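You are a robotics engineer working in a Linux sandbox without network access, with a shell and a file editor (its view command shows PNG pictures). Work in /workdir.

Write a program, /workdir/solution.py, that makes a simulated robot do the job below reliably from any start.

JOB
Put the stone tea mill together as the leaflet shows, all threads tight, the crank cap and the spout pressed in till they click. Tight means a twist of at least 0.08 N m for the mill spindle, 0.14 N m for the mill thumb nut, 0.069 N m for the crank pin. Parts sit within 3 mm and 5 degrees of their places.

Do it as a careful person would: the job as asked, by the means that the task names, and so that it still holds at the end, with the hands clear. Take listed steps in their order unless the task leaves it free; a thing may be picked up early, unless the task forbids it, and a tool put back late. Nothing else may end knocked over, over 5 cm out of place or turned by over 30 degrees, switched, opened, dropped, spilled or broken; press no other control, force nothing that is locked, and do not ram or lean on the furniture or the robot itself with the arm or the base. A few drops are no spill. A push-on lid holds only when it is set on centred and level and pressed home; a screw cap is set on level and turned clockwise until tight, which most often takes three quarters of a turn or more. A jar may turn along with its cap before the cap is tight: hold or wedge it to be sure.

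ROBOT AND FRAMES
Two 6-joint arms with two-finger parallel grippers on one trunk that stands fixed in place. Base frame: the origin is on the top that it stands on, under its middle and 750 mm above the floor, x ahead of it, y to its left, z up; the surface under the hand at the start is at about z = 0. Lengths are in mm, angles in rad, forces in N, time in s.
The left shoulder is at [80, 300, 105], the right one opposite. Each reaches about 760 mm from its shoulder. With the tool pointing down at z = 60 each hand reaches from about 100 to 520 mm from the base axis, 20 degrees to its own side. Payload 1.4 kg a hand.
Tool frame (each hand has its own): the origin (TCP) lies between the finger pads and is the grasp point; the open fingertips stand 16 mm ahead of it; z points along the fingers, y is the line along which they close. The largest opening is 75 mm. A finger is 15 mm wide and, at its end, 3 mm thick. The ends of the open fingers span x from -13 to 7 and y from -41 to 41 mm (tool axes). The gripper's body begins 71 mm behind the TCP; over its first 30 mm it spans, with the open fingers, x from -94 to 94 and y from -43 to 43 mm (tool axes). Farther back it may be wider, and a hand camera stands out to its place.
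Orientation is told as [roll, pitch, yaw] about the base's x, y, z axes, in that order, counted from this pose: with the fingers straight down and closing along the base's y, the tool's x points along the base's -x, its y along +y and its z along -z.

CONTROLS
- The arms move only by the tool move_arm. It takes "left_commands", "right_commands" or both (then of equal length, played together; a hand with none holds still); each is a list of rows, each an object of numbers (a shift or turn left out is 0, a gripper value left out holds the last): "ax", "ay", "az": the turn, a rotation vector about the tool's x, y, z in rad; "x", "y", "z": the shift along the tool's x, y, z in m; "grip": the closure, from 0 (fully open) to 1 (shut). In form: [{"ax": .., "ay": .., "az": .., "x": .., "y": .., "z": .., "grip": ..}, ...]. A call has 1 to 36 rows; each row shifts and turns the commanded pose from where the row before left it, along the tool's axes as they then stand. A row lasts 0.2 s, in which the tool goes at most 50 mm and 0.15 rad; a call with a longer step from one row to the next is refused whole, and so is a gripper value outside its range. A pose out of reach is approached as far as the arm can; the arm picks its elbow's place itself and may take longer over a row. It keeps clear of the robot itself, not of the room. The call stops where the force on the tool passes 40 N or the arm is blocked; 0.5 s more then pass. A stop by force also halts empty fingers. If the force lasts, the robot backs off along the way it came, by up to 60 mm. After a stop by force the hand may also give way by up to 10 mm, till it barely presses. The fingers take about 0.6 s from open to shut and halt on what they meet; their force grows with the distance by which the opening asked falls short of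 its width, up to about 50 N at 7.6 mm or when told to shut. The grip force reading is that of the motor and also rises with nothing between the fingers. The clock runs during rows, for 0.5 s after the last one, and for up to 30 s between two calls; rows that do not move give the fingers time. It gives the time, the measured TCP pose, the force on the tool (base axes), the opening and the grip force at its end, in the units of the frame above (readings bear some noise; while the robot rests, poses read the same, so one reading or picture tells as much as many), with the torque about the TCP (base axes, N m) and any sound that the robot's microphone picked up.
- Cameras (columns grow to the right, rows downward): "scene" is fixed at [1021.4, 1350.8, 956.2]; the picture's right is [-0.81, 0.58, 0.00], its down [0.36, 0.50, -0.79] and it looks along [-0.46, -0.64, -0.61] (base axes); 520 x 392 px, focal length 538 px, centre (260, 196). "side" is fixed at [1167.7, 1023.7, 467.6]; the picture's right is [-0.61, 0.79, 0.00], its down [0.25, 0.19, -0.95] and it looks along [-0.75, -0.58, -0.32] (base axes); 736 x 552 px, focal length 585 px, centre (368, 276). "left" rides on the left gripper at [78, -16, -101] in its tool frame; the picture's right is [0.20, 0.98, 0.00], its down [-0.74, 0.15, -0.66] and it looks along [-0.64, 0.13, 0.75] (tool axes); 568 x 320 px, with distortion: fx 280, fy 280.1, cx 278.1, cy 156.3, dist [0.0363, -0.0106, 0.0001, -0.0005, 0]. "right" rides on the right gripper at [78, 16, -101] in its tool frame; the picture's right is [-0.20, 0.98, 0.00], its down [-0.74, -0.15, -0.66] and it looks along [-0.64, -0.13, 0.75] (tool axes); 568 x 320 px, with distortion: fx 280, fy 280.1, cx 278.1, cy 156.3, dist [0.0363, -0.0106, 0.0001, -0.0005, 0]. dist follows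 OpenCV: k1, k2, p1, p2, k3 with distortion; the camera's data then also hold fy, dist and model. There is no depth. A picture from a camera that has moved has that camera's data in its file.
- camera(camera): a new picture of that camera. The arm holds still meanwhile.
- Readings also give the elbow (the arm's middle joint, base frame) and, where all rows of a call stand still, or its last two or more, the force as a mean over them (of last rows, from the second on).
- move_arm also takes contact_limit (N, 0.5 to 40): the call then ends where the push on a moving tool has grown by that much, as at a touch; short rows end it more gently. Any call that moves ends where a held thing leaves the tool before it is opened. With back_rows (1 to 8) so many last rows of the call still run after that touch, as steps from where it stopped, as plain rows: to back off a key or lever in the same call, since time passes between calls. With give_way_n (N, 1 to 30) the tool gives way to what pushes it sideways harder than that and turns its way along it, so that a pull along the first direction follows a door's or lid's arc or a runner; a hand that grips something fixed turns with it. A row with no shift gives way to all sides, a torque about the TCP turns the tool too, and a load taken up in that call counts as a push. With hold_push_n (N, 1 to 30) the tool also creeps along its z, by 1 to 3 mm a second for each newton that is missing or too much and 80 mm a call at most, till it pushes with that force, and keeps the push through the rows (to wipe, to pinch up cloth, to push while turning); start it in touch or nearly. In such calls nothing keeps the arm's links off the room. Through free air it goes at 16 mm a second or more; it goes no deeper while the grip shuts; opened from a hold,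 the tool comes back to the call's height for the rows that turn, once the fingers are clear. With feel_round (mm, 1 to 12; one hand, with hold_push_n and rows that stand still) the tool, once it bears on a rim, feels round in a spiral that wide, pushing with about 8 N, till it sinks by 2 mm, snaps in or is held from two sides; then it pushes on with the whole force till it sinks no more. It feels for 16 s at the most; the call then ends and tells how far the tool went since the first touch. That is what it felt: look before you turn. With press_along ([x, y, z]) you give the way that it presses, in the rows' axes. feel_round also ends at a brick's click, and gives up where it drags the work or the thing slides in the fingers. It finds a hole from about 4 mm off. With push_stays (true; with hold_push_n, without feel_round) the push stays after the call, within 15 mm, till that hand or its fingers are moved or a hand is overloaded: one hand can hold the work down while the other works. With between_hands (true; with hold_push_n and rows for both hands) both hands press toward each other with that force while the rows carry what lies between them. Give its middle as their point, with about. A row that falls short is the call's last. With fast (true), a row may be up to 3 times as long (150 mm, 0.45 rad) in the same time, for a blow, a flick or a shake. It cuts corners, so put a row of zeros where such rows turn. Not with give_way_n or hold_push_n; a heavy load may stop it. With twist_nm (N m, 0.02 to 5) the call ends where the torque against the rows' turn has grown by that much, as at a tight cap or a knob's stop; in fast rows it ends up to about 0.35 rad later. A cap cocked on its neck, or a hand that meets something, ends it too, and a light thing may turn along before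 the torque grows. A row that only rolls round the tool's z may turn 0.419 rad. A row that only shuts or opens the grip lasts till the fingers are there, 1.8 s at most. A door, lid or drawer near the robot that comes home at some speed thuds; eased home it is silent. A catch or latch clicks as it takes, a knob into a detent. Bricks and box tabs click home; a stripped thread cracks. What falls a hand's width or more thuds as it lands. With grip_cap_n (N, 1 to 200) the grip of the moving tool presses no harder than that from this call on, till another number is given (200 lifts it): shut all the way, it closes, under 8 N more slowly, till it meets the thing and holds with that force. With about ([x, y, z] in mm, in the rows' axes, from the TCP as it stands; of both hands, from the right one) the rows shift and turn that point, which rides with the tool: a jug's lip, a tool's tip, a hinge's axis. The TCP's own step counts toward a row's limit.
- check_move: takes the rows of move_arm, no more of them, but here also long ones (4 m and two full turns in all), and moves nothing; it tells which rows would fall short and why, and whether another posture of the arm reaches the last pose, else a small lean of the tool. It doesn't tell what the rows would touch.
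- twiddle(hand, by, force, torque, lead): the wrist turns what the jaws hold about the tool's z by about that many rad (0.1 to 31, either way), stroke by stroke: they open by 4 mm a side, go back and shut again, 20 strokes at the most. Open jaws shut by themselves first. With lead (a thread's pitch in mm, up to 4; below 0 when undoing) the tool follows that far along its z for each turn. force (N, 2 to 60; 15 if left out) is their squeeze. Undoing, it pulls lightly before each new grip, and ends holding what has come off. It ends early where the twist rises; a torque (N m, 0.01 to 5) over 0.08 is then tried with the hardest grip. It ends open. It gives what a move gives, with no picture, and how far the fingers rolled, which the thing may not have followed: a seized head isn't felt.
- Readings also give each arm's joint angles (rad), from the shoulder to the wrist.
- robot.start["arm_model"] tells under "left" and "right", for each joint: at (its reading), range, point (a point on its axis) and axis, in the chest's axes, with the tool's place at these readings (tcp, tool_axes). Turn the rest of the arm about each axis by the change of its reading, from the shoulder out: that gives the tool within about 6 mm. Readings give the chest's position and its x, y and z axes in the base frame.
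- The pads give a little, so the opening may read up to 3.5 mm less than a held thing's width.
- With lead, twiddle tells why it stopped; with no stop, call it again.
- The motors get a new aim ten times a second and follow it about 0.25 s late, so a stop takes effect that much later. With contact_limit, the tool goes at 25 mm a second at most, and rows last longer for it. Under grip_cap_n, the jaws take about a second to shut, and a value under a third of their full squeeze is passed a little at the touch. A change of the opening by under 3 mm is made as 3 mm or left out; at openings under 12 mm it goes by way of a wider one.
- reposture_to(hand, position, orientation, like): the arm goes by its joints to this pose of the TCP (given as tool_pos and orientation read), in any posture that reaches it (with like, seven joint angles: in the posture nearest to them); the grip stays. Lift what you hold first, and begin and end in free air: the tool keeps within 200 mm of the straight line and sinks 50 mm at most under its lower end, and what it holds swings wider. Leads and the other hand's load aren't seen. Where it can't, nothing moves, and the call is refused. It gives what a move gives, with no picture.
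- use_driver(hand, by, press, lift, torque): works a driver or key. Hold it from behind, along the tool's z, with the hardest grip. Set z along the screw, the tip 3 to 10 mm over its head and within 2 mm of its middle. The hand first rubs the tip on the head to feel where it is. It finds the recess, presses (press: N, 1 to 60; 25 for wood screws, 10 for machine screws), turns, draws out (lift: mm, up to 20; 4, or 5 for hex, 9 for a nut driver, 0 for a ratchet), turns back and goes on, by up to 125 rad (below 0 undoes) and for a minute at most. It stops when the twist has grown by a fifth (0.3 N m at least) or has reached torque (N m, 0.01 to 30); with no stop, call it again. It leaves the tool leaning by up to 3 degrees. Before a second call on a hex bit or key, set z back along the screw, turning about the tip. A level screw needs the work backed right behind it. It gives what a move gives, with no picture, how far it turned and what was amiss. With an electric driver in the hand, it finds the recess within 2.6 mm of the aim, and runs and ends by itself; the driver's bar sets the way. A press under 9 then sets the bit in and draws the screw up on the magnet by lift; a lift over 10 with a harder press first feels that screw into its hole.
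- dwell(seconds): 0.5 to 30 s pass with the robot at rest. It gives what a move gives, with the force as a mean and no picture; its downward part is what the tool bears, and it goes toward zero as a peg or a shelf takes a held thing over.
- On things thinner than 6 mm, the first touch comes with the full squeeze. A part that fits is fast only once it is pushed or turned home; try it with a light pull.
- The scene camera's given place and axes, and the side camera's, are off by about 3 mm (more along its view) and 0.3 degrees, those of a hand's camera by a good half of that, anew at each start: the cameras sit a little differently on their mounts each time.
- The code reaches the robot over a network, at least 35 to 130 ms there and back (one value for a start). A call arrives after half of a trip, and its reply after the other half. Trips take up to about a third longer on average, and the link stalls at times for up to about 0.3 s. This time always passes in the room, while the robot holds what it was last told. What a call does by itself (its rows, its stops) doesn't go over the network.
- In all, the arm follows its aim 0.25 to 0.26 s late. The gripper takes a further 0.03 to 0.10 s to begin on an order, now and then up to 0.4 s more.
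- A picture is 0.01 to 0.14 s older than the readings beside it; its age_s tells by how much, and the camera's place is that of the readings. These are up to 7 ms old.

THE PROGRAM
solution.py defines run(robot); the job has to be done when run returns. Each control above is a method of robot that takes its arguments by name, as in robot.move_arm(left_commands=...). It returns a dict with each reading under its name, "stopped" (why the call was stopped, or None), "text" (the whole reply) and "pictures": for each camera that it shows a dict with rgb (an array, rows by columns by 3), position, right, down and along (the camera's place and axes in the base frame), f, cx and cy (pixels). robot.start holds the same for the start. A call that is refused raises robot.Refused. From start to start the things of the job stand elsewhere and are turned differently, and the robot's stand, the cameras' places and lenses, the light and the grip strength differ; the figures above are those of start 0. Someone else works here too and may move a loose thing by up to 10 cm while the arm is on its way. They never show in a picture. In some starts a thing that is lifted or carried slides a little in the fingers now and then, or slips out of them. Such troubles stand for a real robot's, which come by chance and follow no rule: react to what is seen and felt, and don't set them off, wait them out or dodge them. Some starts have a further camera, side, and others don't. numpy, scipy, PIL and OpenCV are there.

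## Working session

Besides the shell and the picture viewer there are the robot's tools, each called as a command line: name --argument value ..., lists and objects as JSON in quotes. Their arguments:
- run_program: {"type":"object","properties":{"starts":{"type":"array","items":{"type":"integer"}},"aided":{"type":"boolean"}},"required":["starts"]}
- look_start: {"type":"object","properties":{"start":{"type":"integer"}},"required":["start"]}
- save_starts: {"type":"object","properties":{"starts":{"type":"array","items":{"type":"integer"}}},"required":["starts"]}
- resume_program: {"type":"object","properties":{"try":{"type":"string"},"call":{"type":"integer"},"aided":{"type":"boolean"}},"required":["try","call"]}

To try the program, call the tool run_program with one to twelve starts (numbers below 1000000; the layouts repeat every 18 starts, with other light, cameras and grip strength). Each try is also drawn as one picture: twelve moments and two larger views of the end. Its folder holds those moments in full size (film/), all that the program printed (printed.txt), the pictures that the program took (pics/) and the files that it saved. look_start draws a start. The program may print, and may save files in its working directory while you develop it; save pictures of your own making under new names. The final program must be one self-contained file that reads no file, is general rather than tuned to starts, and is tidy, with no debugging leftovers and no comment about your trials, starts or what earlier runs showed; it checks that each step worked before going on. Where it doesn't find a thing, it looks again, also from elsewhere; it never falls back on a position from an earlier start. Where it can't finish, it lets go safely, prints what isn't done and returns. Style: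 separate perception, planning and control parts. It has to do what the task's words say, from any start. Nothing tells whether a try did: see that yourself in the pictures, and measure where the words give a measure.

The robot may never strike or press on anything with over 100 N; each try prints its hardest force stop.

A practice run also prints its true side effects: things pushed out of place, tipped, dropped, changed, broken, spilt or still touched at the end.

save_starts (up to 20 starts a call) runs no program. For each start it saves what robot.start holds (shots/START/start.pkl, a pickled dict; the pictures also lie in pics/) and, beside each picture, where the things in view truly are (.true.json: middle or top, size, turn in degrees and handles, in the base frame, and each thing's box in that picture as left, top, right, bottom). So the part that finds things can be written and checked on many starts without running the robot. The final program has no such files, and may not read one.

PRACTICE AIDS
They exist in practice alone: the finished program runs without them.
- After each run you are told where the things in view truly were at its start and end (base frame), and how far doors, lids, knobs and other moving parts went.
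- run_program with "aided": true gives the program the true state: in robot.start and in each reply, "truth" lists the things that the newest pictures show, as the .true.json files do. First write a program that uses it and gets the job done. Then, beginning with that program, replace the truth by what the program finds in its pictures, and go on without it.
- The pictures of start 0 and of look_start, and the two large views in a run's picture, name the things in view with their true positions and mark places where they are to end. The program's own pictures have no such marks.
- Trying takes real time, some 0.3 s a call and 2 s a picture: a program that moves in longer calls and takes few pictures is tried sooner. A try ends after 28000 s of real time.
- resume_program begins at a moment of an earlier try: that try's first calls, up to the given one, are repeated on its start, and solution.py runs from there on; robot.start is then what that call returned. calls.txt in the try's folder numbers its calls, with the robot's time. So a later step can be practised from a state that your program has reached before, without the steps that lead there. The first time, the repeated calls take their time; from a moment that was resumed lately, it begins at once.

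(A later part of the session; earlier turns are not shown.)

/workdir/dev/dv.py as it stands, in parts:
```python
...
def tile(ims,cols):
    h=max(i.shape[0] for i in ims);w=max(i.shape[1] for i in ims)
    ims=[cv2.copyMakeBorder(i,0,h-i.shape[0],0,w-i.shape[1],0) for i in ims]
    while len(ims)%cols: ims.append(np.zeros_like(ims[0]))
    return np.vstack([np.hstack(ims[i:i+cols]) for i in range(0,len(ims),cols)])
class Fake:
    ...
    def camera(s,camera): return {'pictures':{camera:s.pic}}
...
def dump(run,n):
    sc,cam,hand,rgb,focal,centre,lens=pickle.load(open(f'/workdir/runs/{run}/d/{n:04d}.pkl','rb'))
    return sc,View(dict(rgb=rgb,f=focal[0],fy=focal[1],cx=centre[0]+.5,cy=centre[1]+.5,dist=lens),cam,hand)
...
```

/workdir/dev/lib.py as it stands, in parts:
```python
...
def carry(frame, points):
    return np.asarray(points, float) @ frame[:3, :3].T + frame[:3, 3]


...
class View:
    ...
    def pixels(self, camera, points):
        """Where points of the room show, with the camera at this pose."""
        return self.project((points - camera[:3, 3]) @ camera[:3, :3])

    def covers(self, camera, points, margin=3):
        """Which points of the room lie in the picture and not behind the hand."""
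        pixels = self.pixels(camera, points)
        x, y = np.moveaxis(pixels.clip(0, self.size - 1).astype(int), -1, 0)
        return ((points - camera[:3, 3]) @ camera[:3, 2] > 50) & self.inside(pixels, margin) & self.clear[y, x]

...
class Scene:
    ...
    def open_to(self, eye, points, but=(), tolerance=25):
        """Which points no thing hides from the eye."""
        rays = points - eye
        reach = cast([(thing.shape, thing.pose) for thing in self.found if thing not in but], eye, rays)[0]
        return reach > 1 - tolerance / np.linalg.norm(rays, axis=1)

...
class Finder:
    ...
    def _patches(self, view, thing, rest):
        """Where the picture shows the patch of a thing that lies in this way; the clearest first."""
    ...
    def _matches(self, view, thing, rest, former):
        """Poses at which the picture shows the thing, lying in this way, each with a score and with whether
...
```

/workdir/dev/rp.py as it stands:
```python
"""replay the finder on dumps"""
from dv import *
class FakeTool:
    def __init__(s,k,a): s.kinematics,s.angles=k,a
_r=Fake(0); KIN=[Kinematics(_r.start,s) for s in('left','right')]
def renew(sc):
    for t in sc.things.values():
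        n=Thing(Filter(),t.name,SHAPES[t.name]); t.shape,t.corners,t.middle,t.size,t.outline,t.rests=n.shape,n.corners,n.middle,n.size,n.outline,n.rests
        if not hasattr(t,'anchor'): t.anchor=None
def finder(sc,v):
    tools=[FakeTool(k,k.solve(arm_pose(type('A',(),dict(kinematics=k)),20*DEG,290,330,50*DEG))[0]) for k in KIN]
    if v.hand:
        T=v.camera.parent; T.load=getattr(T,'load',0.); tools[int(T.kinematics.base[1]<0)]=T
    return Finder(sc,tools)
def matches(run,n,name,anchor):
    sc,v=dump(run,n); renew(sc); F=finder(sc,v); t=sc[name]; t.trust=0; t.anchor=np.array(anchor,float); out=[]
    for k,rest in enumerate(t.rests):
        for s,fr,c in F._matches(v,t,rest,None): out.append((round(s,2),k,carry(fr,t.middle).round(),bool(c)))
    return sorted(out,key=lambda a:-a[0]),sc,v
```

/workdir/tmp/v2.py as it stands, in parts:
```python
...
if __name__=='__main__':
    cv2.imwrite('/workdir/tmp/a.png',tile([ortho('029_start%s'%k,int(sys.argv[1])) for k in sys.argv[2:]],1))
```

```bash
cd /workdir/dev && python3 events.py | paste - - | cut -c1-200
```

```text
start0 nut 81 [404.0, 314.0, 18.0] scans 64 looks 2 FAILED	start1 grip 41 [252.0, 111.0, 32.0] scans 1 looks 2 
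start1 pin 80 [229.0, 142.0, 17.0] scans 5 looks 3 	start1 sleeve 167 [315.0, 64.0, 8.0] scans 48 looks 1 FAILED
start1 spindle 495 [334.0, 121.0, 40.0] scans 2 looks 2 	start2 nut 56 [169.0, 115.0, 18.0] scans 1 looks 2 
start2 nut 96 [165.0, 92.0, 18.0] scans 4 looks 4 	start2 cap 155 [127.0, 59.0, 18.0] scans 1 looks 2 
start2 cap 173 [127.0, 58.0, 18.0] scans 1 looks 2 	start2 grip 241 [195.0, 53.0, 32.0] scans 1 looks 2 
start2 pin 279 [222.0, 76.0, 43.0] scans 3 looks 2 	start2 sleeve 342 [266.0, 52.0, 32.0] scans 1 looks 2 
start2 spindle 419 [265.0, 113.0, 40.0] scans 1 looks 2 	start2 hopper 469 [355.0, -342.0, 25.0] scans 6 looks 2 
start2 lid 524 [345.0, -466.0, 17.0] scans 1 looks 2 	start3 cap 69 [395.0, 330.0, 18.0] scans 9 looks 2 
start3 spout 133 [429.0, 472.0, 9.0] scans 1 looks 2 	start3 grip 174 [343.0, 306.0, 32.0] scans 1 looks 2 
start3 pin 213 [345.0, 237.0, 43.0] scans 1 looks 2 	start3 sleeve 251 [274.0, 303.0, 30.0] scans 1 looks 2 
start3 spout 289 [180.0, 141.0, 9.0] scans 18 looks 2 	start4 nut 48 [402.0, 378.0, 18.0] scans 6 looks 2 
start4 nut 82 [371.0, 444.0, 11.0] scans 60 looks 7 FAILED	start4 cap 340 [640.0, 566.0, 10.0] scans 61 looks 2 FAILED
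start5 nut 41 [401.0, 338.0, 18.0] scans 6 looks 2 	start5 cap 98 [386.0, 467.0, 10.0] scans 68 looks 3 FAILED
start5 spout 378 [470.0, 547.0, 9.0] scans 2 looks 2 	start5 grip 419 [335.0, 416.0, 32.0] scans 1 looks 2 
start5 pin 459 [299.0, 312.0, 17.0] scans 4 looks 7 	start7 lid 39 [429.0, -551.0, 17.0] scans 1 looks 2 
start7 nut 77 [202.0, -129.0, 18.0] scans 1 looks 2 	start7 nut 95 [202.0, -128.0, 18.0] scans 1 looks 2 
start7 cap 134 [262.0, -162.0, 18.0] scans 1 looks 2 	start7 cap 152 [270.0, -159.0, 18.0] scans 1 looks 2 
start7 spout 190 [189.0, -484.0, 9.0] scans 5 looks 3 	start7 pin 365 [284.0, -157.0, 43.0] scans 6 looks 2 
start7 sleeve 420 [415.0, -172.0, 11.0] scans 13 looks 2 	start8 nut 32 [218.0, 89.0, 18.0] scans 6 looks 2 
start8 nut 68 [217.0, 88.0, 18.0] scans 1 looks 2 	start8 cap 107 [202.0, 52.0, 18.0] scans 1 looks 2 
start8 cap 125 [146.0, -23.0, 8.0] scans 34 looks 1 FAILED	start8 spout 312 [330.0, -357.0, 9.0] scans 2 looks 2 
start8 grip 354 [262.0, 76.0, 22.0] scans 2 looks 2 	start8 pin 437 [266.0, 92.0, 43.0] scans 2 looks 2 
start8 sleeve 482 [327.0, 9.0, 30.0] scans 1 looks 2 	start8 spout 524 [418.0, 138.0, 9.0] scans 7 looks 2 
start9 spindle 91 [270.0, 321.0, 40.0] scans 1 looks 2 	start9 hopper 129 [172.0, 653.0, 29.0] scans 1 looks 2 
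start9 lid 191 [160.0, 893.0, 17.0] scans 1 looks 2 	start9 nut 229 [406.0, 319.0, 18.0] scans 1 looks 2 
start9 nut 247 [406.0, 319.0, 18.0] scans 1 looks 2 	start9 cap 287 [338.0, 435.0, 10.0] scans 39 looks 0 FAILED
start9 spout 469 [476.0, 591.0, 9.0] scans 1 looks 3 	start11 sleeve 63 [319.0, -187.0, 30.0] scans 1 looks 2 
start11 spout 101 [185.0, -436.0, 9.0] scans 1 looks 2 	start11 spindle 139 [334.0, -158.0, 40.0] scans 4 looks 2 
start11 hopper 188 [570.0, -462.0, 28.0] scans 1 looks 2 	start11 lid 340 [442.0, -667.0, 17.0] scans 1 looks 2 
start11 nut 383 [186.0, -128.0, 18.0] scans 2 looks 2 	start11 nut 404 [195.0, -137.0, 18.0] scans 1 looks 2 
start11 cap 442 [195.0, -120.0, 18.0] scans 1 looks 2 	start11 cap 460 [200.0, -72.0, 10.0] scans 41 looks 0 FAILED
start12 nut 79 [171.0, 48.0, 18.0] scans 2 looks 2 	start12 nut 100 [170.0, 49.0, 18.0] scans 2 looks 2 
start12 cap 145 [198.0, -18.0, 18.0] scans 1 looks 2 	start12 cap 163 [130.0, -152.0, 10.0] scans 30 looks 5 FAILED
start12 spout 324 [403.0, 92.0, 9.0] scans 1 looks 2 	start12 grip 384 [244.0, -10.0, 32.0] scans 1 looks 2 
start12 pin 422 [243.0, 13.0, 23.0] scans 8 looks 6 FAILED	start12 sleeve 506 [311.0, -4.0, 30.0] scans 1 looks 2 
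start13 grip 67 [234.0, 60.0, 22.0] scans 1 looks 2 	start13 pin 259 [230.0, 51.0, 43.0] scans 2 looks 2 
start13 sleeve 300 [271.0, -11.0, -1.0] scans 36 looks 0 FAILED	start13 spout 496 [366.0, 28.0, 9.0] scans 2 looks 2 
```

```bash
cd /workdir && cat > dev/ev2.py <<'P'
"""finder evaluation on fallen parts: name -> run, part, calls, true centre"""
from rp import *
from multiprocessing import Pool
FULL={s.name.split()[-1]:s.name for s in STEPS}
CASES={'nut0':('029_start0','nut',82,310,(404,314,18)),'nut2':('029_start2','nut',97,112,(165,92,18)),'nut4a':('029_start4','nut',49,72,(402,378,18)),'nut5':('029_start5','nut',42,66,(401,338,18)),'nut8':('029_start8','nut',33,58,(218,89,18)),
'nut4':('029_start4','nut',83,323,(371,444,11)),
'cap0':('029_start0','cap',311,562,(417,366,12)),'cap3':('029_start3','cap',70,104,(395,330,18)),'cap4':('029_start4','cap',341,555,(640,566,10)),
'cap5':('029_start5','cap',99,356,(386,467,10)),'cap8':('029_start8','cap',126,243,(146,-23,8)),'cap9':('029_start9','cap',288,425,(338,435,10)),'cap11':('029_start11','cap',461,610,(200,-72,10)),'cap12':('029_start12','cap',164,284,(130,-152,10)),
'sleeve1':('029_start1','sleeve',168,332,(315,64,8)),'sleeve7':('029_start7','sleeve',421,466,(415,-172,11)),'sleeve13':('029_start13','sleeve',301,422,(271,-11,-1)),
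'grip7':('029_start7','grip',286,344,(306,131,9)),'grip13':('029_start13','grip',156,234,(285,-425,11)),
'pin1':('029_start1','pin',81,108,(229,142,17)),'pin5':('029_start5','pin',460,497,(299,312,17)),'pin12':('029_start12','pin',423,480,(243,13,23)),'pin7':('029_start7','pin',366,390,(284,-157,43)),
'spout1':('029_start1','spout',380,463,(328,-324,3)),'spout3':('029_start3','spout',375,631,(301,23,11))}
TRUE_MILL={0:(278,500,89),1:(315,-73,-93),2:(257,-131,-89),3:(279,495,89),4:(278,576,89),5:(281,568,94),7:(299,-403,-93),8:(296,-142,-92),9:(308,574,91),11:(304,-397,-89),12:(316,-195,-89),13:(256,-143,-89)}
def views(key,most=8):
    run,part,lo,hi,p=CASES[key]; out=[]
    for f in sorted(glob.glob(f'/workdir/runs/{run}/d/*.pkl')):
        n=int(f[-8:-4])
        if lo<=n<=hi:
            sc,v=dump(run,n); C=v.camera.pose; x,y,yaw=TRUE_MILL[int(run.split('start')[1])%18]
            q=np.array(p,float)+(carry(sc['mill base'].pose,(40,0,0))-(x,y,0))*(1,1,0)
            sc[FULL[part]].trust=0
            if v.hand and v.covers(C,q[None],15)[0] and sc.open_to(C[:3,3],q[None]+(0,0,5))[0]: out.append((np.linalg.norm(q-C[:3,3]),n,q))
    out.sort(key=lambda a:a[0]); near=[o for o in out if o[0]<300][:3]; far=[o for o in out if 300<=o[0]<560]
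    return near+far[::max(1,len(far)//(most-len(near)))][:most-len(near)]
def one(key):
    run,part,*_=CASES[key]; rows=[]; hits=0; vs=views(key)
    for d,n,q in vs:
        sc,v=dump(run,n); renew(sc); F=finder(sc,v); t=sc[FULL[part]]; t.trust=0; out=[]
        if t.anchor is None: t.anchor=q
        rank=[]
        for k,rest in enumerate(t.rests):
            pl=F._patches(v,t,rest); e=np.linalg.norm((pl-q)[:,:2],axis=1); rank.append(int(np.argmax(e<14)) if (e<14).any() else -1)
            for s,fr,c in F._matches(v,t,rest,None): out.append((s,k,np.linalg.norm((carry(fr,t.middle)-q)[:2]),c))
        good=max([o for o in out if o[2]<12],default=None); bad=max([o for o in out if o[2]>=12],default=None)
        win=good and (not bad or good[0]>bad[0]); hits+=bool(win)
        rows.append('   %d d%.0f ranks %s true %s false %s %s'%(n,d,rank,good and '%.2f r%d e%.0f%s'%(*good[:3],'!'*good[3]),bad and '%.2f r%d e%.0f%s'%(*bad[:3],'!'*bad[3]),'OK' if win else ''))
    return '%s %d/%d'%(key,hits,len(vs)),rows
if __name__=='__main__':
    keys=[k for k in CASES if any(re.fullmatch(a,k) for a in sys.argv[1:] if a!='-v')] or list(CASES)
    with Pool(2) as P:
        for head,rows in P.imap(one,keys):
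            print(head,flush=True)
            if '-v' in sys.argv: print('\n'.join(rows),flush=True)
P
cd dev && time OMP_NUM_THREADS=1 python3 ev2.py -v 'nut.*' 'cap.*'
```

```text
multiprocessing.pool.RemoteTraceback: 
"""
Traceback (most recent call last):
  File "/workdir/dev/ev2.py", line 36, in one
    rows.append('   %d d%.0f ranks %s true %s false %s %s'%(n,d,rank,good and '%.2f r%d e%.0f%s'%(*good[:3],'!'*good[3]),bad and '%.2f r%d e%.0f%s'%(*bad[:3],'!'*bad[3]),'OK' if win else ''))
                                                                                                                                                              ~~~^~~~~~~
TypeError: can't multiply sequence by non-int of type 'numpy.bool'
"""

The above exception was the direct cause of the following exception:

Traceback (most recent call last):
  File "/workdir/dev/ev2.py", line 41, in <module>
    for head,rows in P.imap(one,keys):
                     ~~~~~~^^^^^^^^^^
TypeError: can't multiply sequence by non-int of type 'numpy.bool'

real	0m10.597s
user	0m19.278s
sys	0m1.110s
```

```bash
cd /workdir/dev && sed -i 's/\[:2\]),c))/[:2]),bool(c)))/' ev2.py && time OMP_NUM_THREADS=1 python3 ev2.py -v
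```

```text
nut0 1/8
   110 d396 ranks [3, 7, 0] true None false None 
   101 d397 ranks [2, 6, 0] true None false None 
   265 d398 ranks [3, 6, 1] true None false None 
   177 d424 ranks [3, 8, 1] true None false None 
   145 d447 ranks [4, 6, -1] true None false 0.62 r0 e92 
   256 d449 ranks [3, 7, -1] true 0.47 r0 e4 false 0.57 r1 e90 
   199 d490 ranks [-1, -1, 0] true None false None 
   89 d510 ranks [0, 0, 1] true 0.68 r0 e6! false 0.39 r2 e106 OK
nut2 2/4
   106 d160 ranks [-1, -1, -1] true None false 0.79 r0 e80! 
   104 d197 ranks [0, 0, 0] true 0.65 r0 e1! false None OK
   111 d499 ranks [28, -1, 14] true None false 0.65 r0 e80 
   101 d521 ranks [0, 0, 0] true 0.82 r0 e1! false None OK
nut4a 3/5
   71 d197 ranks [0, 0, 0] true 0.70 r0 e1! false None OK
   53 d406 ranks [3, 3, 0] true None false None 
   68 d435 ranks [0, 0, 0] true 0.69 r0 e2! false None OK
   56 d509 ranks [0, 0, 0] true 0.51 r0 e4 false None OK
   59 d521 ranks [3, 0, 1] true None false None 
nut5 3/5
   66 d158 ranks [0, 0, -1] true 0.63 r0 e1! false None OK
   64 d201 ranks [0, 0, 2] true 0.74 r0 e2! false None OK
   46 d395 ranks [11, 12, 8] true None false None 
   61 d457 ranks [0, 0, 7] true 0.75 r0 e1! false None OK
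   49 d499 ranks [5, 8, -1] true None false None 
nut8 2/4
   57 d200 ranks [0, 0, -1] true 0.56 r0 e3 false None OK
   39 d374 ranks [18, -1, -1] true None false None 
   54 d448 ranks [0, 0, 0] true 0.75 r0 e4! false None OK
   45 d483 ranks [2, 5, 0] true None false None 
nut4 5/8
   250 d155 ranks [2, 2, 22] true None false None 
   177 d159 ranks [0, 0, 0] true 0.44 r1 e3 false None OK
   248 d196 ranks [4, 3, 31] true 0.42 r1 e3 false None OK
   106 d424 ranks [0, 0, 2] true 0.69 r1 e3! false None OK
   229 d436 ranks [0, 0, 0] true 0.52 r1 e3 false None OK
   316 d437 ranks [0, 0, 0] true 0.51 r1 e1 false None OK
   261 d470 ranks [1, 3, 0] true None false None 
   137 d475 ranks [1, 1, 0] true None false None 
cap0 0/8
   413 d194 ranks [2, 20, 28] true None false None 
   322 d236 ranks [0, 5, 2] true None false None 
   316 d420 ranks [17, -1, -1] true None false None 
   403 d433 ranks [11, 14, 18] true None false None 
   362 d457 ranks [31, 28, -1] true None false 0.36 r1 e211 
   485 d507 ranks [4, 5, 15] true None false None 
   330 d535 ranks [-1, 1, -1] true None false 0.50 r1 e16 
   478 d553 ranks [16, 9, 16] true None false None 
cap3 2/7
   103 d162 ranks [14, 0, 5] true 0.78 r0 e1! false None OK
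   101 d200 ranks [17, 0, 4] true 0.54 r1 e4 false None OK
   74 d406 ranks [11, 9, 10] true None false 0.42 r1 e115 
   77 d425 ranks [-1, 4, 2] true None false 0.46 r0 e145 
   98 d462 ranks [13, 9, 6] true None false None 
   80 d474 ranks [7, 1, 1] true None false None 
   89 d484 ranks [9, 10, 8] true None false None 
cap4 0/0

cap5 2/8
   207 d201 ranks [28, -1, -1] true None false None 
   351 d205 ranks [-1, 2, -1] true None false None 
   264 d209 ranks [15, 6, 21] true None false None 
   269 d416 ranks [-1, 4, 3] true None false None 
   201 d446 ranks [-1, 0, -1] true 0.60 r0 e9 false 0.64 r0 e62! 
   132 d451 ranks [-1, 1, -1] true 0.43 r0 e10 false None OK
   356 d530 ranks [-1, 2, -1] true 0.54 r1 e10 false 0.46 r1 e14 OK
   319 d537 ranks [-1, -1, 15] true None false None 
cap8 0/8
   164 d390 ranks [-1, -1, -1] true None false None 
   231 d409 ranks [-1, -1, -1] true None false None 
   198 d412 ranks [-1, 9, -1] true None false None 
   130 d425 ranks [12, -1, -1] true None false None 
   225 d432 ranks [-1, -1, -1] true None false None 
   141 d446 ranks [-1, -1, -1] true None false 0.41 r1 e232 
   207 d537 ranks [14, -1, -1] true None false None 
   170 d556 ranks [-1, 15, -1] true None false 0.47 r1 e250 
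cap9 1/8
   301 d400 ranks [6, 1, 2] true None false 0.40 r1 e147 
   292 d415 ranks [16, 2, 3] true None false None 
   335 d416 ranks [-1, 0, 1] true None false None 
   399 d417 ranks [15, 0, -1] true None false None 
   338 d467 ranks [6, 5, 3] true None false 0.62 r1 e168! 
   298 d467 ranks [5, 0, 2] true 0.43 r0 e4 false None OK
   295 d509 ranks [3, 4, 2] true None false 0.37 r1 e155 
   307 d522 ranks [4, 0, 2] true None false None 
cap11 1/7
   506 d428 ranks [-1, 31, -1] true None false None 
   582 d429 ranks [-1, -1, -1] true None false None 
   558 d443 ranks [-1, -1, -1] true None false None 
   488 d458 ranks [-1, -1, -1] true None false 0.40 r1 e197 
   470 d463 ranks [-1, 21, -1] true None false 0.45 r0 e67 
   530 d474 ranks [9, -1, -1] true 0.58 r0 e2 false 0.42 r1 e196 OK
   476 d528 ranks [11, 12, 8] true None false None 
cap12 0/8
   203 d418 ranks [-1, -1, -1] true None false 0.38 r1 e22 
   283 d429 ranks [-1, 6, -1] true None false None 
   217 d430 ranks [7, 7, 13] true None false 0.47 r1 e196 
   200 d441 ranks [34, -1, -1] true None false None 
   244 d458 ranks [-1, 12, -1] true None false None 
   211 d476 ranks [-1, -1, -1] true None false None 
   168 d482 ranks [14, -1, -1] true None false None 
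   183 d487 ranks [23, -1, -1] true None false None 
sleeve1 0/8
   280 d336 ranks [0, 1] true None false None 
   303 d409 ranks [18, -1] true None false None 
   285 d418 ranks [15, 21] true None false None 
   309 d426 ranks [12, 23] true None false None 
   172 d448 ranks [0, 5] true None false None 
   201 d451 ranks [13, 14] true None false None 
   288 d474 ranks [3, 10] true None false None 
   181 d496 ranks [0, 2] true None false 0.40 r1 e172 
sleeve7 2/5
   425 d441 ranks [-1, 1] true 0.50 r1 e1 false None OK
   428 d458 ranks [19, 0] true None false None 
   446 d459 ranks [7, 0] true 0.54 r1 e3 false None OK
   434 d531 ranks [12, 0] true None false None 
   431 d542 ranks [15, 2] true None false None 
sleeve13 1/6
   305 d429 ranks [3, 1] true None false None 
   418 d447 ranks [1, -1] true None false None 
   308 d452 ranks [0, 7] true None false 0.51 r1 e150 
   385 d458 ranks [1, -1] true None false None 
   394 d469 ranks [0, -1] true None false None 
   343 d544 ranks [4, 2] true 0.37 r1 e8 false None OK
grip7 5/8
   294 d158 ranks [0, 0] true None false None 
   333 d159 ranks [0, 0] true None false None 
   318 d178 ranks [0, 0] true None false None 
   302 d455 ranks [1, 0] true 0.53 r1 e0 false None OK
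   299 d457 ranks [1, 0] true 0.48 r1 e2 false None OK
   338 d458 ranks [1, 0] true 0.56 r1 e2! false None OK
   328 d476 ranks [-1, 0] true 0.55 r1 e3! false None OK
   315 d477 ranks [0, 0] true 0.51 r1 e2 false None OK
grip13 6/8
   175 d164 ranks [2, -1] true None false None 
   182 d199 ranks [0, 0] true None false None 
   173 d206 ranks [1, 1] true 0.42 r1 e6 false None OK
   186 d372 ranks [1, 0] true 0.49 r1 e1 false None OK
   170 d375 ranks [1, 0] true 0.50 r1 e1 false None OK
   179 d401 ranks [1, 0] true 0.66 r1 e3! false None OK
   215 d455 ranks [0, 0] true 0.47 r1 e1 false None OK
   160 d463 ranks [0, 0] true 0.60 r1 e3! false None OK
pin1 4/5
   99 d199 ranks [-1, 1] true None false None 
   93 d418 ranks [10, 1] true 0.54 r1 e3 false None OK
   105 d489 ranks [20, 1] true 0.84 r1 e3! false None OK
   90 d523 ranks [24, -1] true 0.55 r1 e11 false None OK
   96 d528 ranks [11, 3] true 0.84 r1 e2! false 0.46 r0 e149 OK
pin5 5/7
   476 d156 ranks [1, 1] true None false None 
   487 d159 ranks [14, 2] true None false None 
   497 d160 ranks [5, 0] true 0.53 r1 e3 false None OK
   464 d390 ranks [-1, 2] true 0.93 r1 e1! false None OK
   492 d405 ranks [-1, 4] true 0.90 r1 e1! false None OK
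   471 d407 ranks [-1, 3] true 0.90 r1 e2! false None OK
   482 d472 ranks [10, 1] true 0.80 r1 e2! false None OK
pin12 5/8
   460 d186 ranks [16, 2] true None false None 
   470 d193 ranks [-1, -1] true None false 0.44 r1 e22 
   442 d193 ranks [14, 2] true None false 0.57 r1 e12 
   427 d405 ranks [30, 4] true 0.84 r1 e3! false None OK
   464 d425 ranks [34, 2] true 0.73 r1 e4! false 0.43 r0 e83 OK
   455 d441 ranks [37, 2] true 0.77 r1 e5! false None OK
   467 d445 ranks [36, 2] true 0.84 r1 e5! false None OK
   474 d446 ranks [15, -1] true 0.71 r1 e1! false 0.49 r0 e82 OK
pin7 0/5
   390 d161 ranks [18, 3] true None false None 
   388 d200 ranks [15, 3] true None false None 
   370 d380 ranks [-1, 2] true None false None 
   373 d393 ranks [17, 0] true None false None 
   385 d393 ranks [15, 0] true None false None 
spout1 1/8
   380 d177 ranks [0, 0, 0, 0] true None false None 
   387 d188 ranks [-1, 5, 5, -1] true None false None 
   400 d200 ranks [-1, -1, -1, -1] true None false None 
   409 d381 ranks [-1, 3, 3, 6] true None false 0.44 r2 e69 
   391 d387 ranks [-1, 5, 5, -1] true None false None 
   433 d391 ranks [-1, 3, 3, -1] true None false None 
   418 d415 ranks [-1, -1, -1, -1] true None false None 
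   394 d459 ranks [-1, -1, -1, -1] true 0.51 r2 e4 false None OK
spout3 4/8
   377 d192 ranks [-1, -1, -1, 18] true 0.66 r2 e9 false None OK
   576 d218 ranks [-1, -1, -1, -1] true None false None 
   493 d387 ranks [-1, -1, -1, -1] true None false None 
   388 d424 ranks [7, 12, 12, 7] true None false None 
   528 d434 ranks [7, -1, -1, 6] true None false None 
   522 d447 ranks [-1, -1, -1, -1] true 0.54 r3 e1 false None OK
   461 d462 ranks [-1, -1, -1, -1] true 0.54 r3 e3 false None OK
   595 d464 ranks [-1, -1, -1, -1] true 0.56 r3 e2 false 0.48 r2 e64 OK
real	2m22.674s
user	4m21.467s
sys	0m12.991s
```

```bash
cd /workdir/dev && cat > ../tmp/v3.py <<'P'
import sys; sys.path.insert(0,'/workdir/dev')
from ev2 import *
ims=[]
for key in sys.argv[1:]:
    run=CASES[key][0]; vs=views(key)
    for d,n,q in vs:
        sc,v=dump(run,n); C=v.camera.pose; c=v.pixels(C,q); h=26*v.focal[0]/((q-C[:3,3])@C[:3,2]); S=170
        M=np.array([[2*h/S,0,c[0]-h],[0,2*h/S,c[1]-h]]); im=cv2.warpAffine(v.rgb[:,:,::-1].copy(),M,(S,S),flags=cv2.INTER_CUBIC|cv2.WARP_INVERSE_MAP)
        m=np.median(im[40:-40,40:-40]); im=(255*np.tanh(im/m*.55)).astype(np.uint8)
        el=np.degrees(np.arcsin((C[2,3]-q[2])/d)); cv2.putText(im,f'{key} {n} d{d:.0f} e{el:.0f}',(2,12),0,.38,(0,255,255),1); ims.append(im)
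    ims+=[np.zeros((170,170,3),np.uint8)]*(8-len(vs))
cv2.imwrite('/workdir/tmp/a.png',tile(ims,8))
P
python3 ../tmp/v3.py cap0 cap3 cap5 cap8 cap9 cap11 cap12
```

```text
(no output)
```

View /workdir/tmp/a.png

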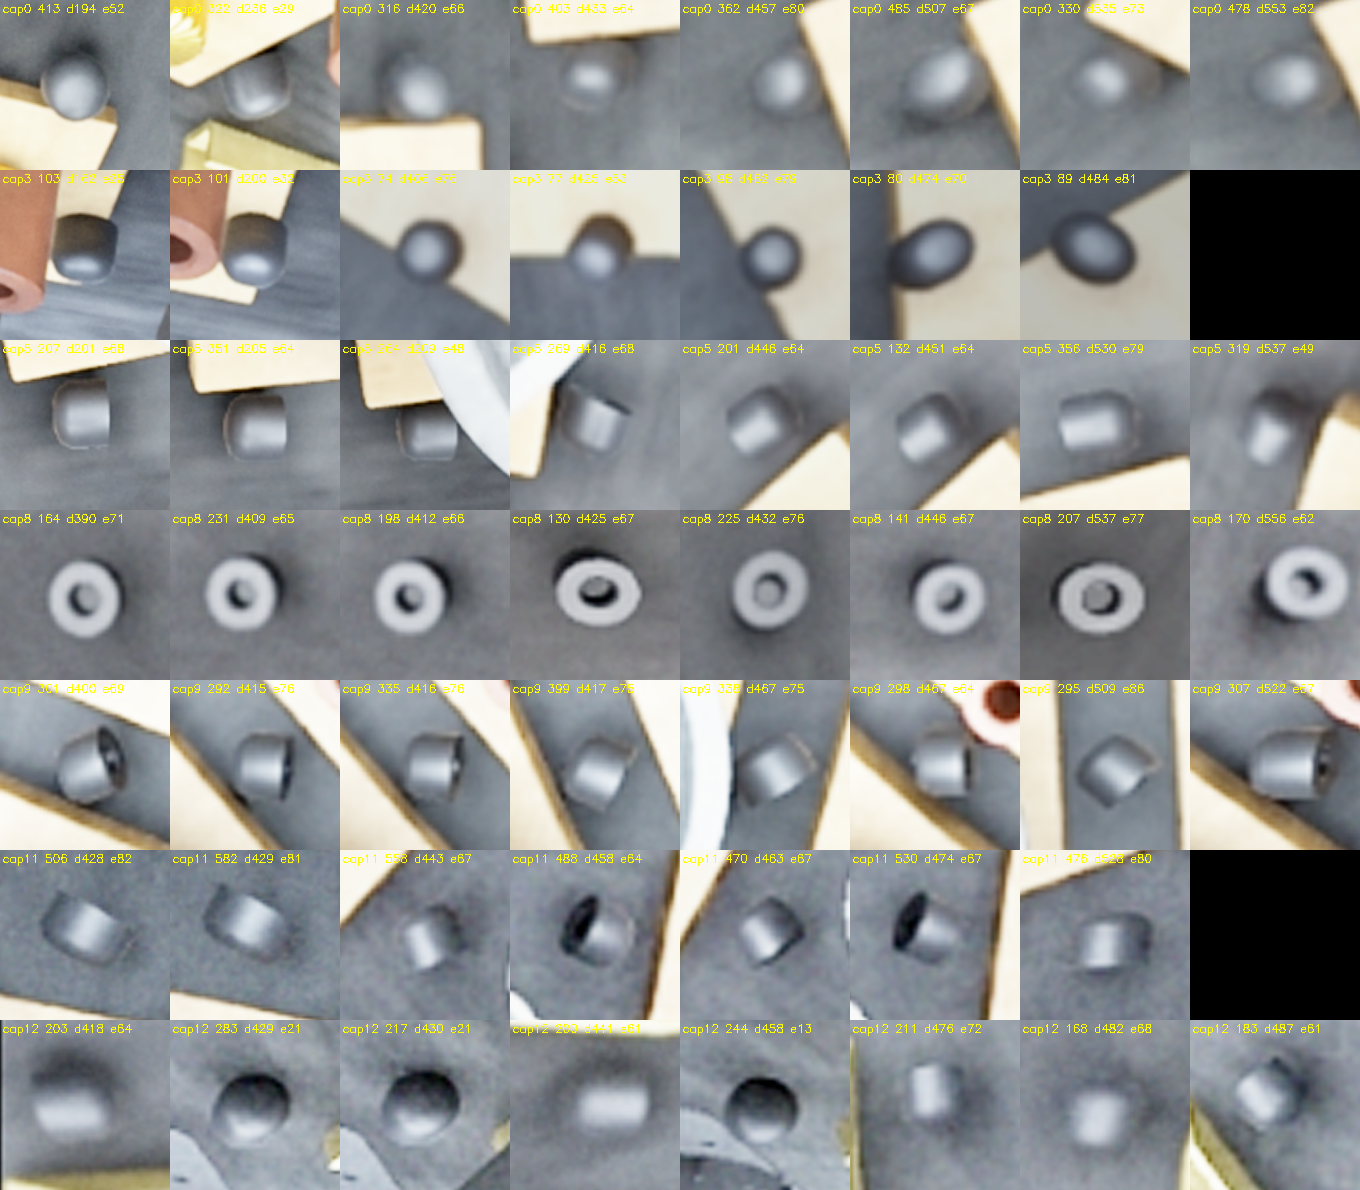

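```bash
cd /workdir && cp -r src tmp/src_029 && sed -n 60,214p src/10_geometry.py; cd dev; python3 ../tmp/v3.py nut0 nut4 sleeve1 sleeve7 grip7 pin12 pin7 spout1
```

```text
            np.linalg.norm(turn_vector(start[:3, :3].T @ end[:3, :3])))


def straight(start, end, step=30.0, angle=0.12):
    """Poses along the straight way from start (left out) to end."""
    length, swing = separation(start, end)
    count = int(max(1, np.ceil(length / step), np.ceil(swing / angle)))
    return [blend(start, end, k / count) for k in range(1, count + 1)]


def yaw_of(frame):
    return np.arctan2(frame[1, 0] - frame[0, 1], frame[0, 0] + frame[1, 1])


def tilt_of(frame):
    return np.arccos(np.clip(frame[2, 2], -1, 1))


def wrap(angle):
    return (angle + np.pi) % (2 * np.pi) - np.pi


def unit(vectors):
    return vectors / (np.linalg.norm(vectors, axis=-1, keepdims=True) + 1e-12)


def line_points(start, end, step):
    """Points spread along a line, with its direction at each."""
    count = max(1, int(np.linalg.norm(end - start) / step + 0.37))
    shares = (np.arange(count) + 0.5) / count
    return start + shares[:, None] * (end - start), np.tile(unit(end - start), (count, 1))


def ball_round(points):
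    """The middle and the radius of a ball that holds the points."""
    middle = (points.min(0) + points.max(0)) / 2
    return middle, np.linalg.norm(points - middle, axis=1).max()


def laid(points, tip):
    """The pose in which a body, tipped by a rotation vector, lies on the origin."""
    tipped = points @ turn(tip).T
    return pose(turn(tip), np.r_[-ball_round(tipped)[0][:2], -tipped[:, 2].min()])


class Lathe:
    """A turned solid, given by its (radius, height) profile from the foot up the outside.

    rings and sides pick the profile's corners and stretches that show as edges, tints overrides the colour
    of single stretches, and gap leaves out the rings' sector around +x.
    """

    def __init__(self, colour, profile, rings=None, sides=None, at=(0, 0), gap=0.0, tints=None, shiny=False):
        self.profile = np.array(profile, float)
        self.at = np.array([*at, 0.0])
        self.gap, self.shiny = gap, shiny
        steps = np.diff(self.profile, axis=0)
        self.rising = np.flatnonzero(steps[:, 1] > 0)
        self.rings = np.flatnonzero(self.profile[:, 0] > 0) if rings is None else rings
        self.sides = self.rising if sides is None else sides
        shade = np.where(steps[:, 1] < 0, 0.3, 0.55)
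        light = shade + (1 - shade) * np.maximum(-unit(steps)[:, 0], 0)
        self.colours = light[:, None] * np.array(colour, float)
        for index, tint in (tints or {}).items():
            self.colours[index] = tint
        angles = np.arange(8) * np.pi / 4
        self.corners = np.vstack([np.c_[r * np.cos(angles), r * np.sin(angles), np.full(8, z)]
                                  for r, z in self.profile if r > 0]) + self.at
        self.middle, self.size = ball_round(self.corners)

    def curves(self, eye, step):
        """The edges as seen from eye, each as points and tangents."""
        for radius, height in self.profile[self.rings]:
            count = max(12, int(2 * np.pi * radius / step))
            angles = (np.arange(count) + 0.5) * 2 * np.pi / count - np.pi
            angles = angles[np.abs(angles) >= self.gap]
            cos, sin = np.cos(angles), np.sin(angles)
            yield np.c_[radius * cos, radius * sin, height + 0 * cos] + self.at, np.c_[-sin, cos, 0 * cos]
        x, y, z = eye - self.at
        for index in self.sides:
            (r0, z0), (r1, z1) = self.profile[index:index + 2]
            cosine = (r0 - (r1 - r0) / (z1 - z0) * (z0 - z)) / max(np.hypot(x, y), 1e-6)
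            if abs(cosine) < 0.98:
                for angle in np.arctan2(y, x) + np.arccos(cosine) * np.array([1, -1]):
                    out = np.array([np.cos(angle), np.sin(angle), 0])
                    yield line_points(self.at + r0 * out + z0 * UP, self.at + r1 * out + z1 * UP, step)

    def hit(self, eye, rays):
        """How far along each ray the surface is met, and its colour there."""
        x, y, z = eye - self.at
        rise = np.where(np.abs(rays[:, 2]) < 1e-9, 1e-9, rays[:, 2])
        flat, mixed, square = rays[:, 0] ** 2 + rays[:, 1] ** 2, x * rays[:, 0] + y * rays[:, 1], x * x + y * y
        reach = np.full((len(self.profile) - 1, len(rays)), np.inf)
        for index, ((r0, z0), (r1, z1)) in enumerate(zip(self.profile, self.profile[1:])):
            if z0 == z1:
                t = (z0 - z) / rise
                r2 = square + t * (2 * mixed + t * flat)
                reach[index] = np.where((t > 0) & ((r2 - r0 * r0) * (r2 - r1 * r1) <= 0), t, np.inf)
                continue
            slope = (r1 - r0) / (z1 - z0)
            radius = r0 + slope * (z - z0)
            a, b = flat - (slope * rise) ** 2, mixed - radius * slope * rise
            a = np.where(np.abs(a) < 1e-9, 1e-9, a)
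            disc = b * b - a * (square - radius ** 2)
            root = np.sqrt(np.maximum(disc, 0))
            for t in ((-b - root) / a, (-b + root) / a):
                height = z + t * rise
                met = (disc > 0) & (t > 0) & ((height - z0) * (height - z1) <= 0)
                reach[index] = np.where(met, np.minimum(reach[index], t), reach[index])
        return reach.min(0), self.colours[reach.argmin(0)]

    def distance(self, points):
        """How far each point lies outside the solid's envelope."""
        radial = np.hypot(points[..., 0] - self.at[0], points[..., 1] - self.at[1])
        result = np.full(radial.shape, np.inf)
        for index in self.rising:
            (r0, z0), (r1, z1) = self.profile[index:index + 2]
            out, over = radial - max(r0, r1), np.maximum(z0 - points[..., 2], points[..., 2] - z1)
            result = np.minimum(result, np.where((out > 0) & (over > 0), np.hypot(out, over),
                                                 np.maximum(out, over)))
        return result


class Hull:
    """A convex solid, given by its corners; lines picks the pairs of them that show as edges."""

    shiny = False

    def __init__(self, colour, corners, lines=()):
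        self.corners, self.lines = np.array(corners, float), lines
        self.middle, self.size = ball_round(self.corners)
        self.planes = np.unique(np.round(ConvexHull(self.corners).equations, 6), axis=0)
        self.colours = (0.55 + 0.45 * np.maximum(self.planes[:, 2], 0))[:, None] * np.array(colour, float)

    def curves(self, eye, step):
        return (line_points(self.corners[a], self.corners[b], step) for a, b in self.lines)

    def hit(self, eye, rays):
        facing = rays @ self.planes[:, :3].T
        facing = np.where(np.abs(facing) < 1e-9, 1e-9, facing)
        t = -(self.planes[:, :3] @ eye + self.planes[:, 3]) / facing
        entries = np.where(facing < 0, t, -np.inf)
        entry, leave = entries.max(1), np.where(facing > 0, t, np.inf).min(1)
        return np.where((entry < leave) & (entry > 0), entry, np.inf), self.colours[entries.argmax(1)]

    def distance(self, points):
        return (points @ self.planes[:, :3].T + self.planes[:, 3]).max(-1)


TOP_LINES = ((4, 5), (5, 6), (6, 7), (7, 4))


def box(colour, xs, ys, zs, lines=TOP_LINES):
    outline = ((xs[0], ys[0]), (xs[1], ys[0]), (xs[1], ys[1]), (xs[0], ys[1]))
    return Hull(colour, [(x, y, z) for z in zs for x, y in outline], lines)
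```

View /workdir/tmp/a.png

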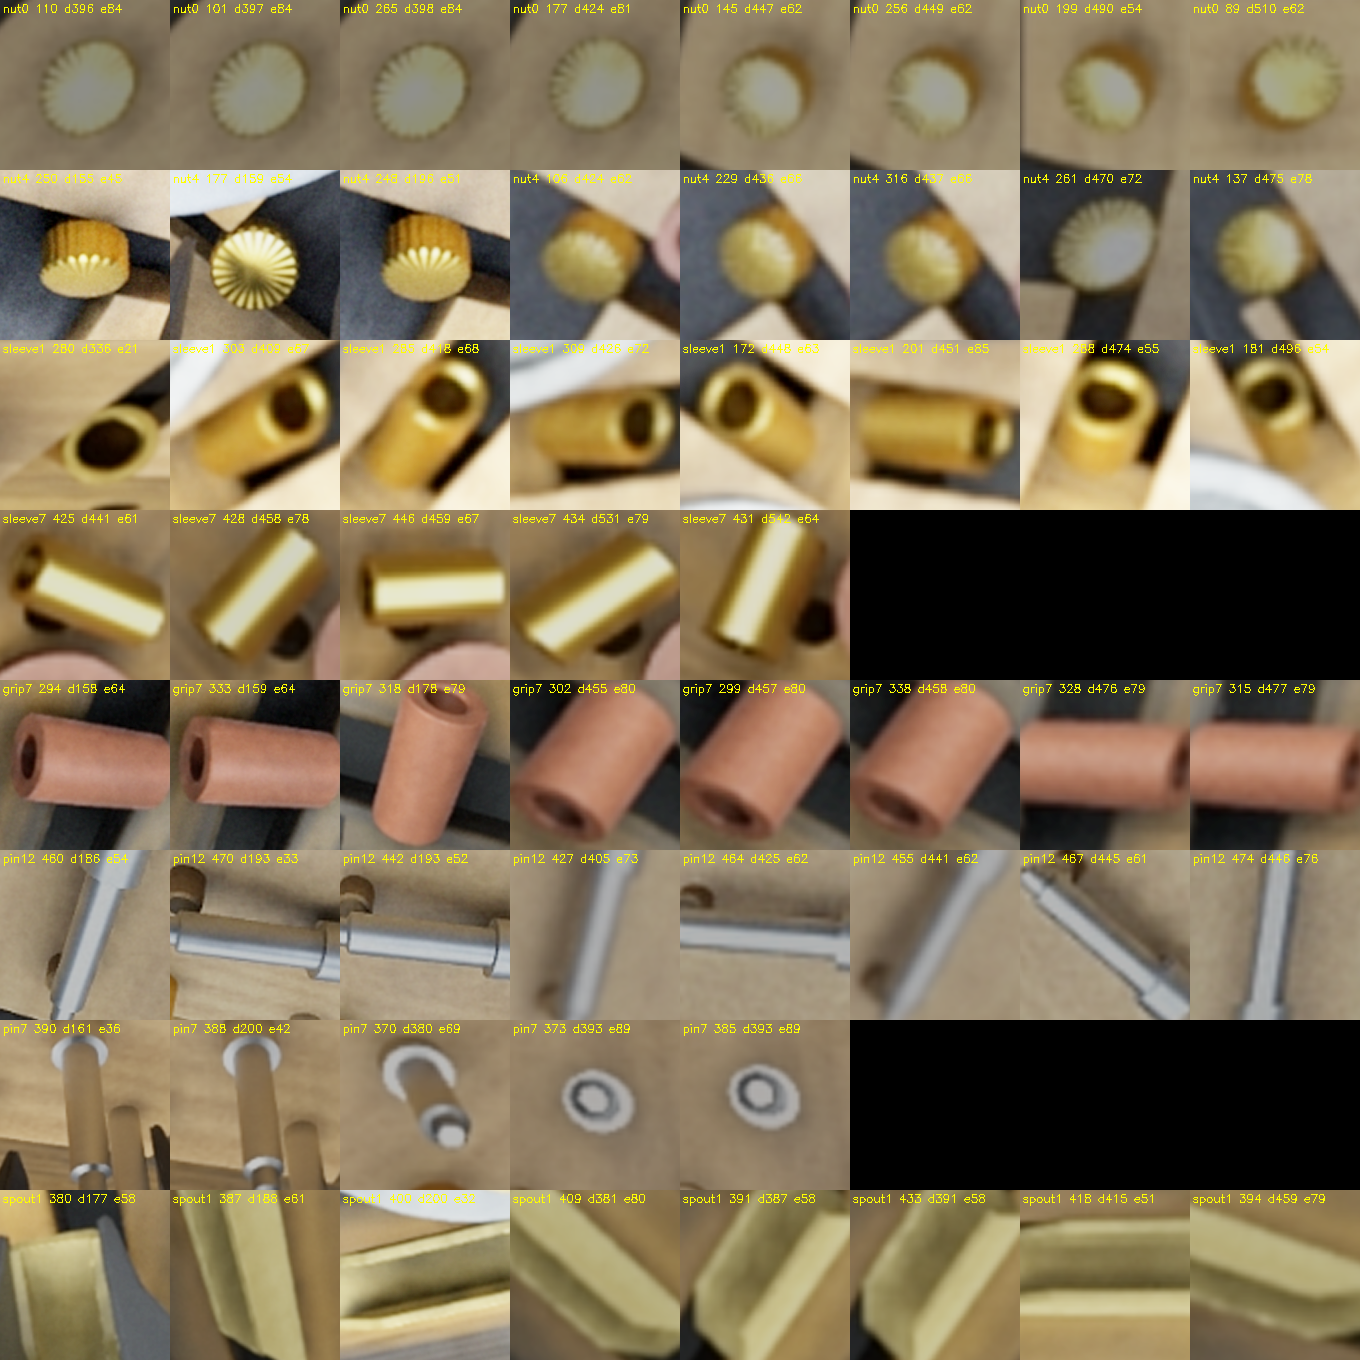

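```bash
cd /workdir; wc -l src/*.py; cat build.sh; ls runs | tail -15; cat dev/full.py
```

```text
    58 src/00_head.py
   214 src/10_geometry.py
   160 src/20_models.py
    59 src/25_kinematics.py
   577 src/30_perception.py
   237 src/35_finding.py
   519 src/40_planning.py
   185 src/50_control.py
   600 src/60_job.py
  2609 total
#!/bin/bash
# joins src/ into lib.py (for experiments) ; with "final" also into solution.py
cd /workdir
python3 - "$@" <<'P'
import glob,sys
text='\n\n\n'.join(open(f).read().strip('\n') for f in sorted(glob.glob('src/*.py')))+'\n'
open('dev/lib.py','w').write(text)
if 'final' in sys.argv: open('solution.py','w').write(text)
P
028_start84
028_start88
028_start90
029_start0
029_start1
029_start11
029_start12
029_start13
029_start2
029_start3
029_start4
029_start5
029_start7
029_start8
029_start9
import sys; sys.path.insert(0,'/workdir/dev')
from harness import *
def run(robot): fresh(robot).run()
```

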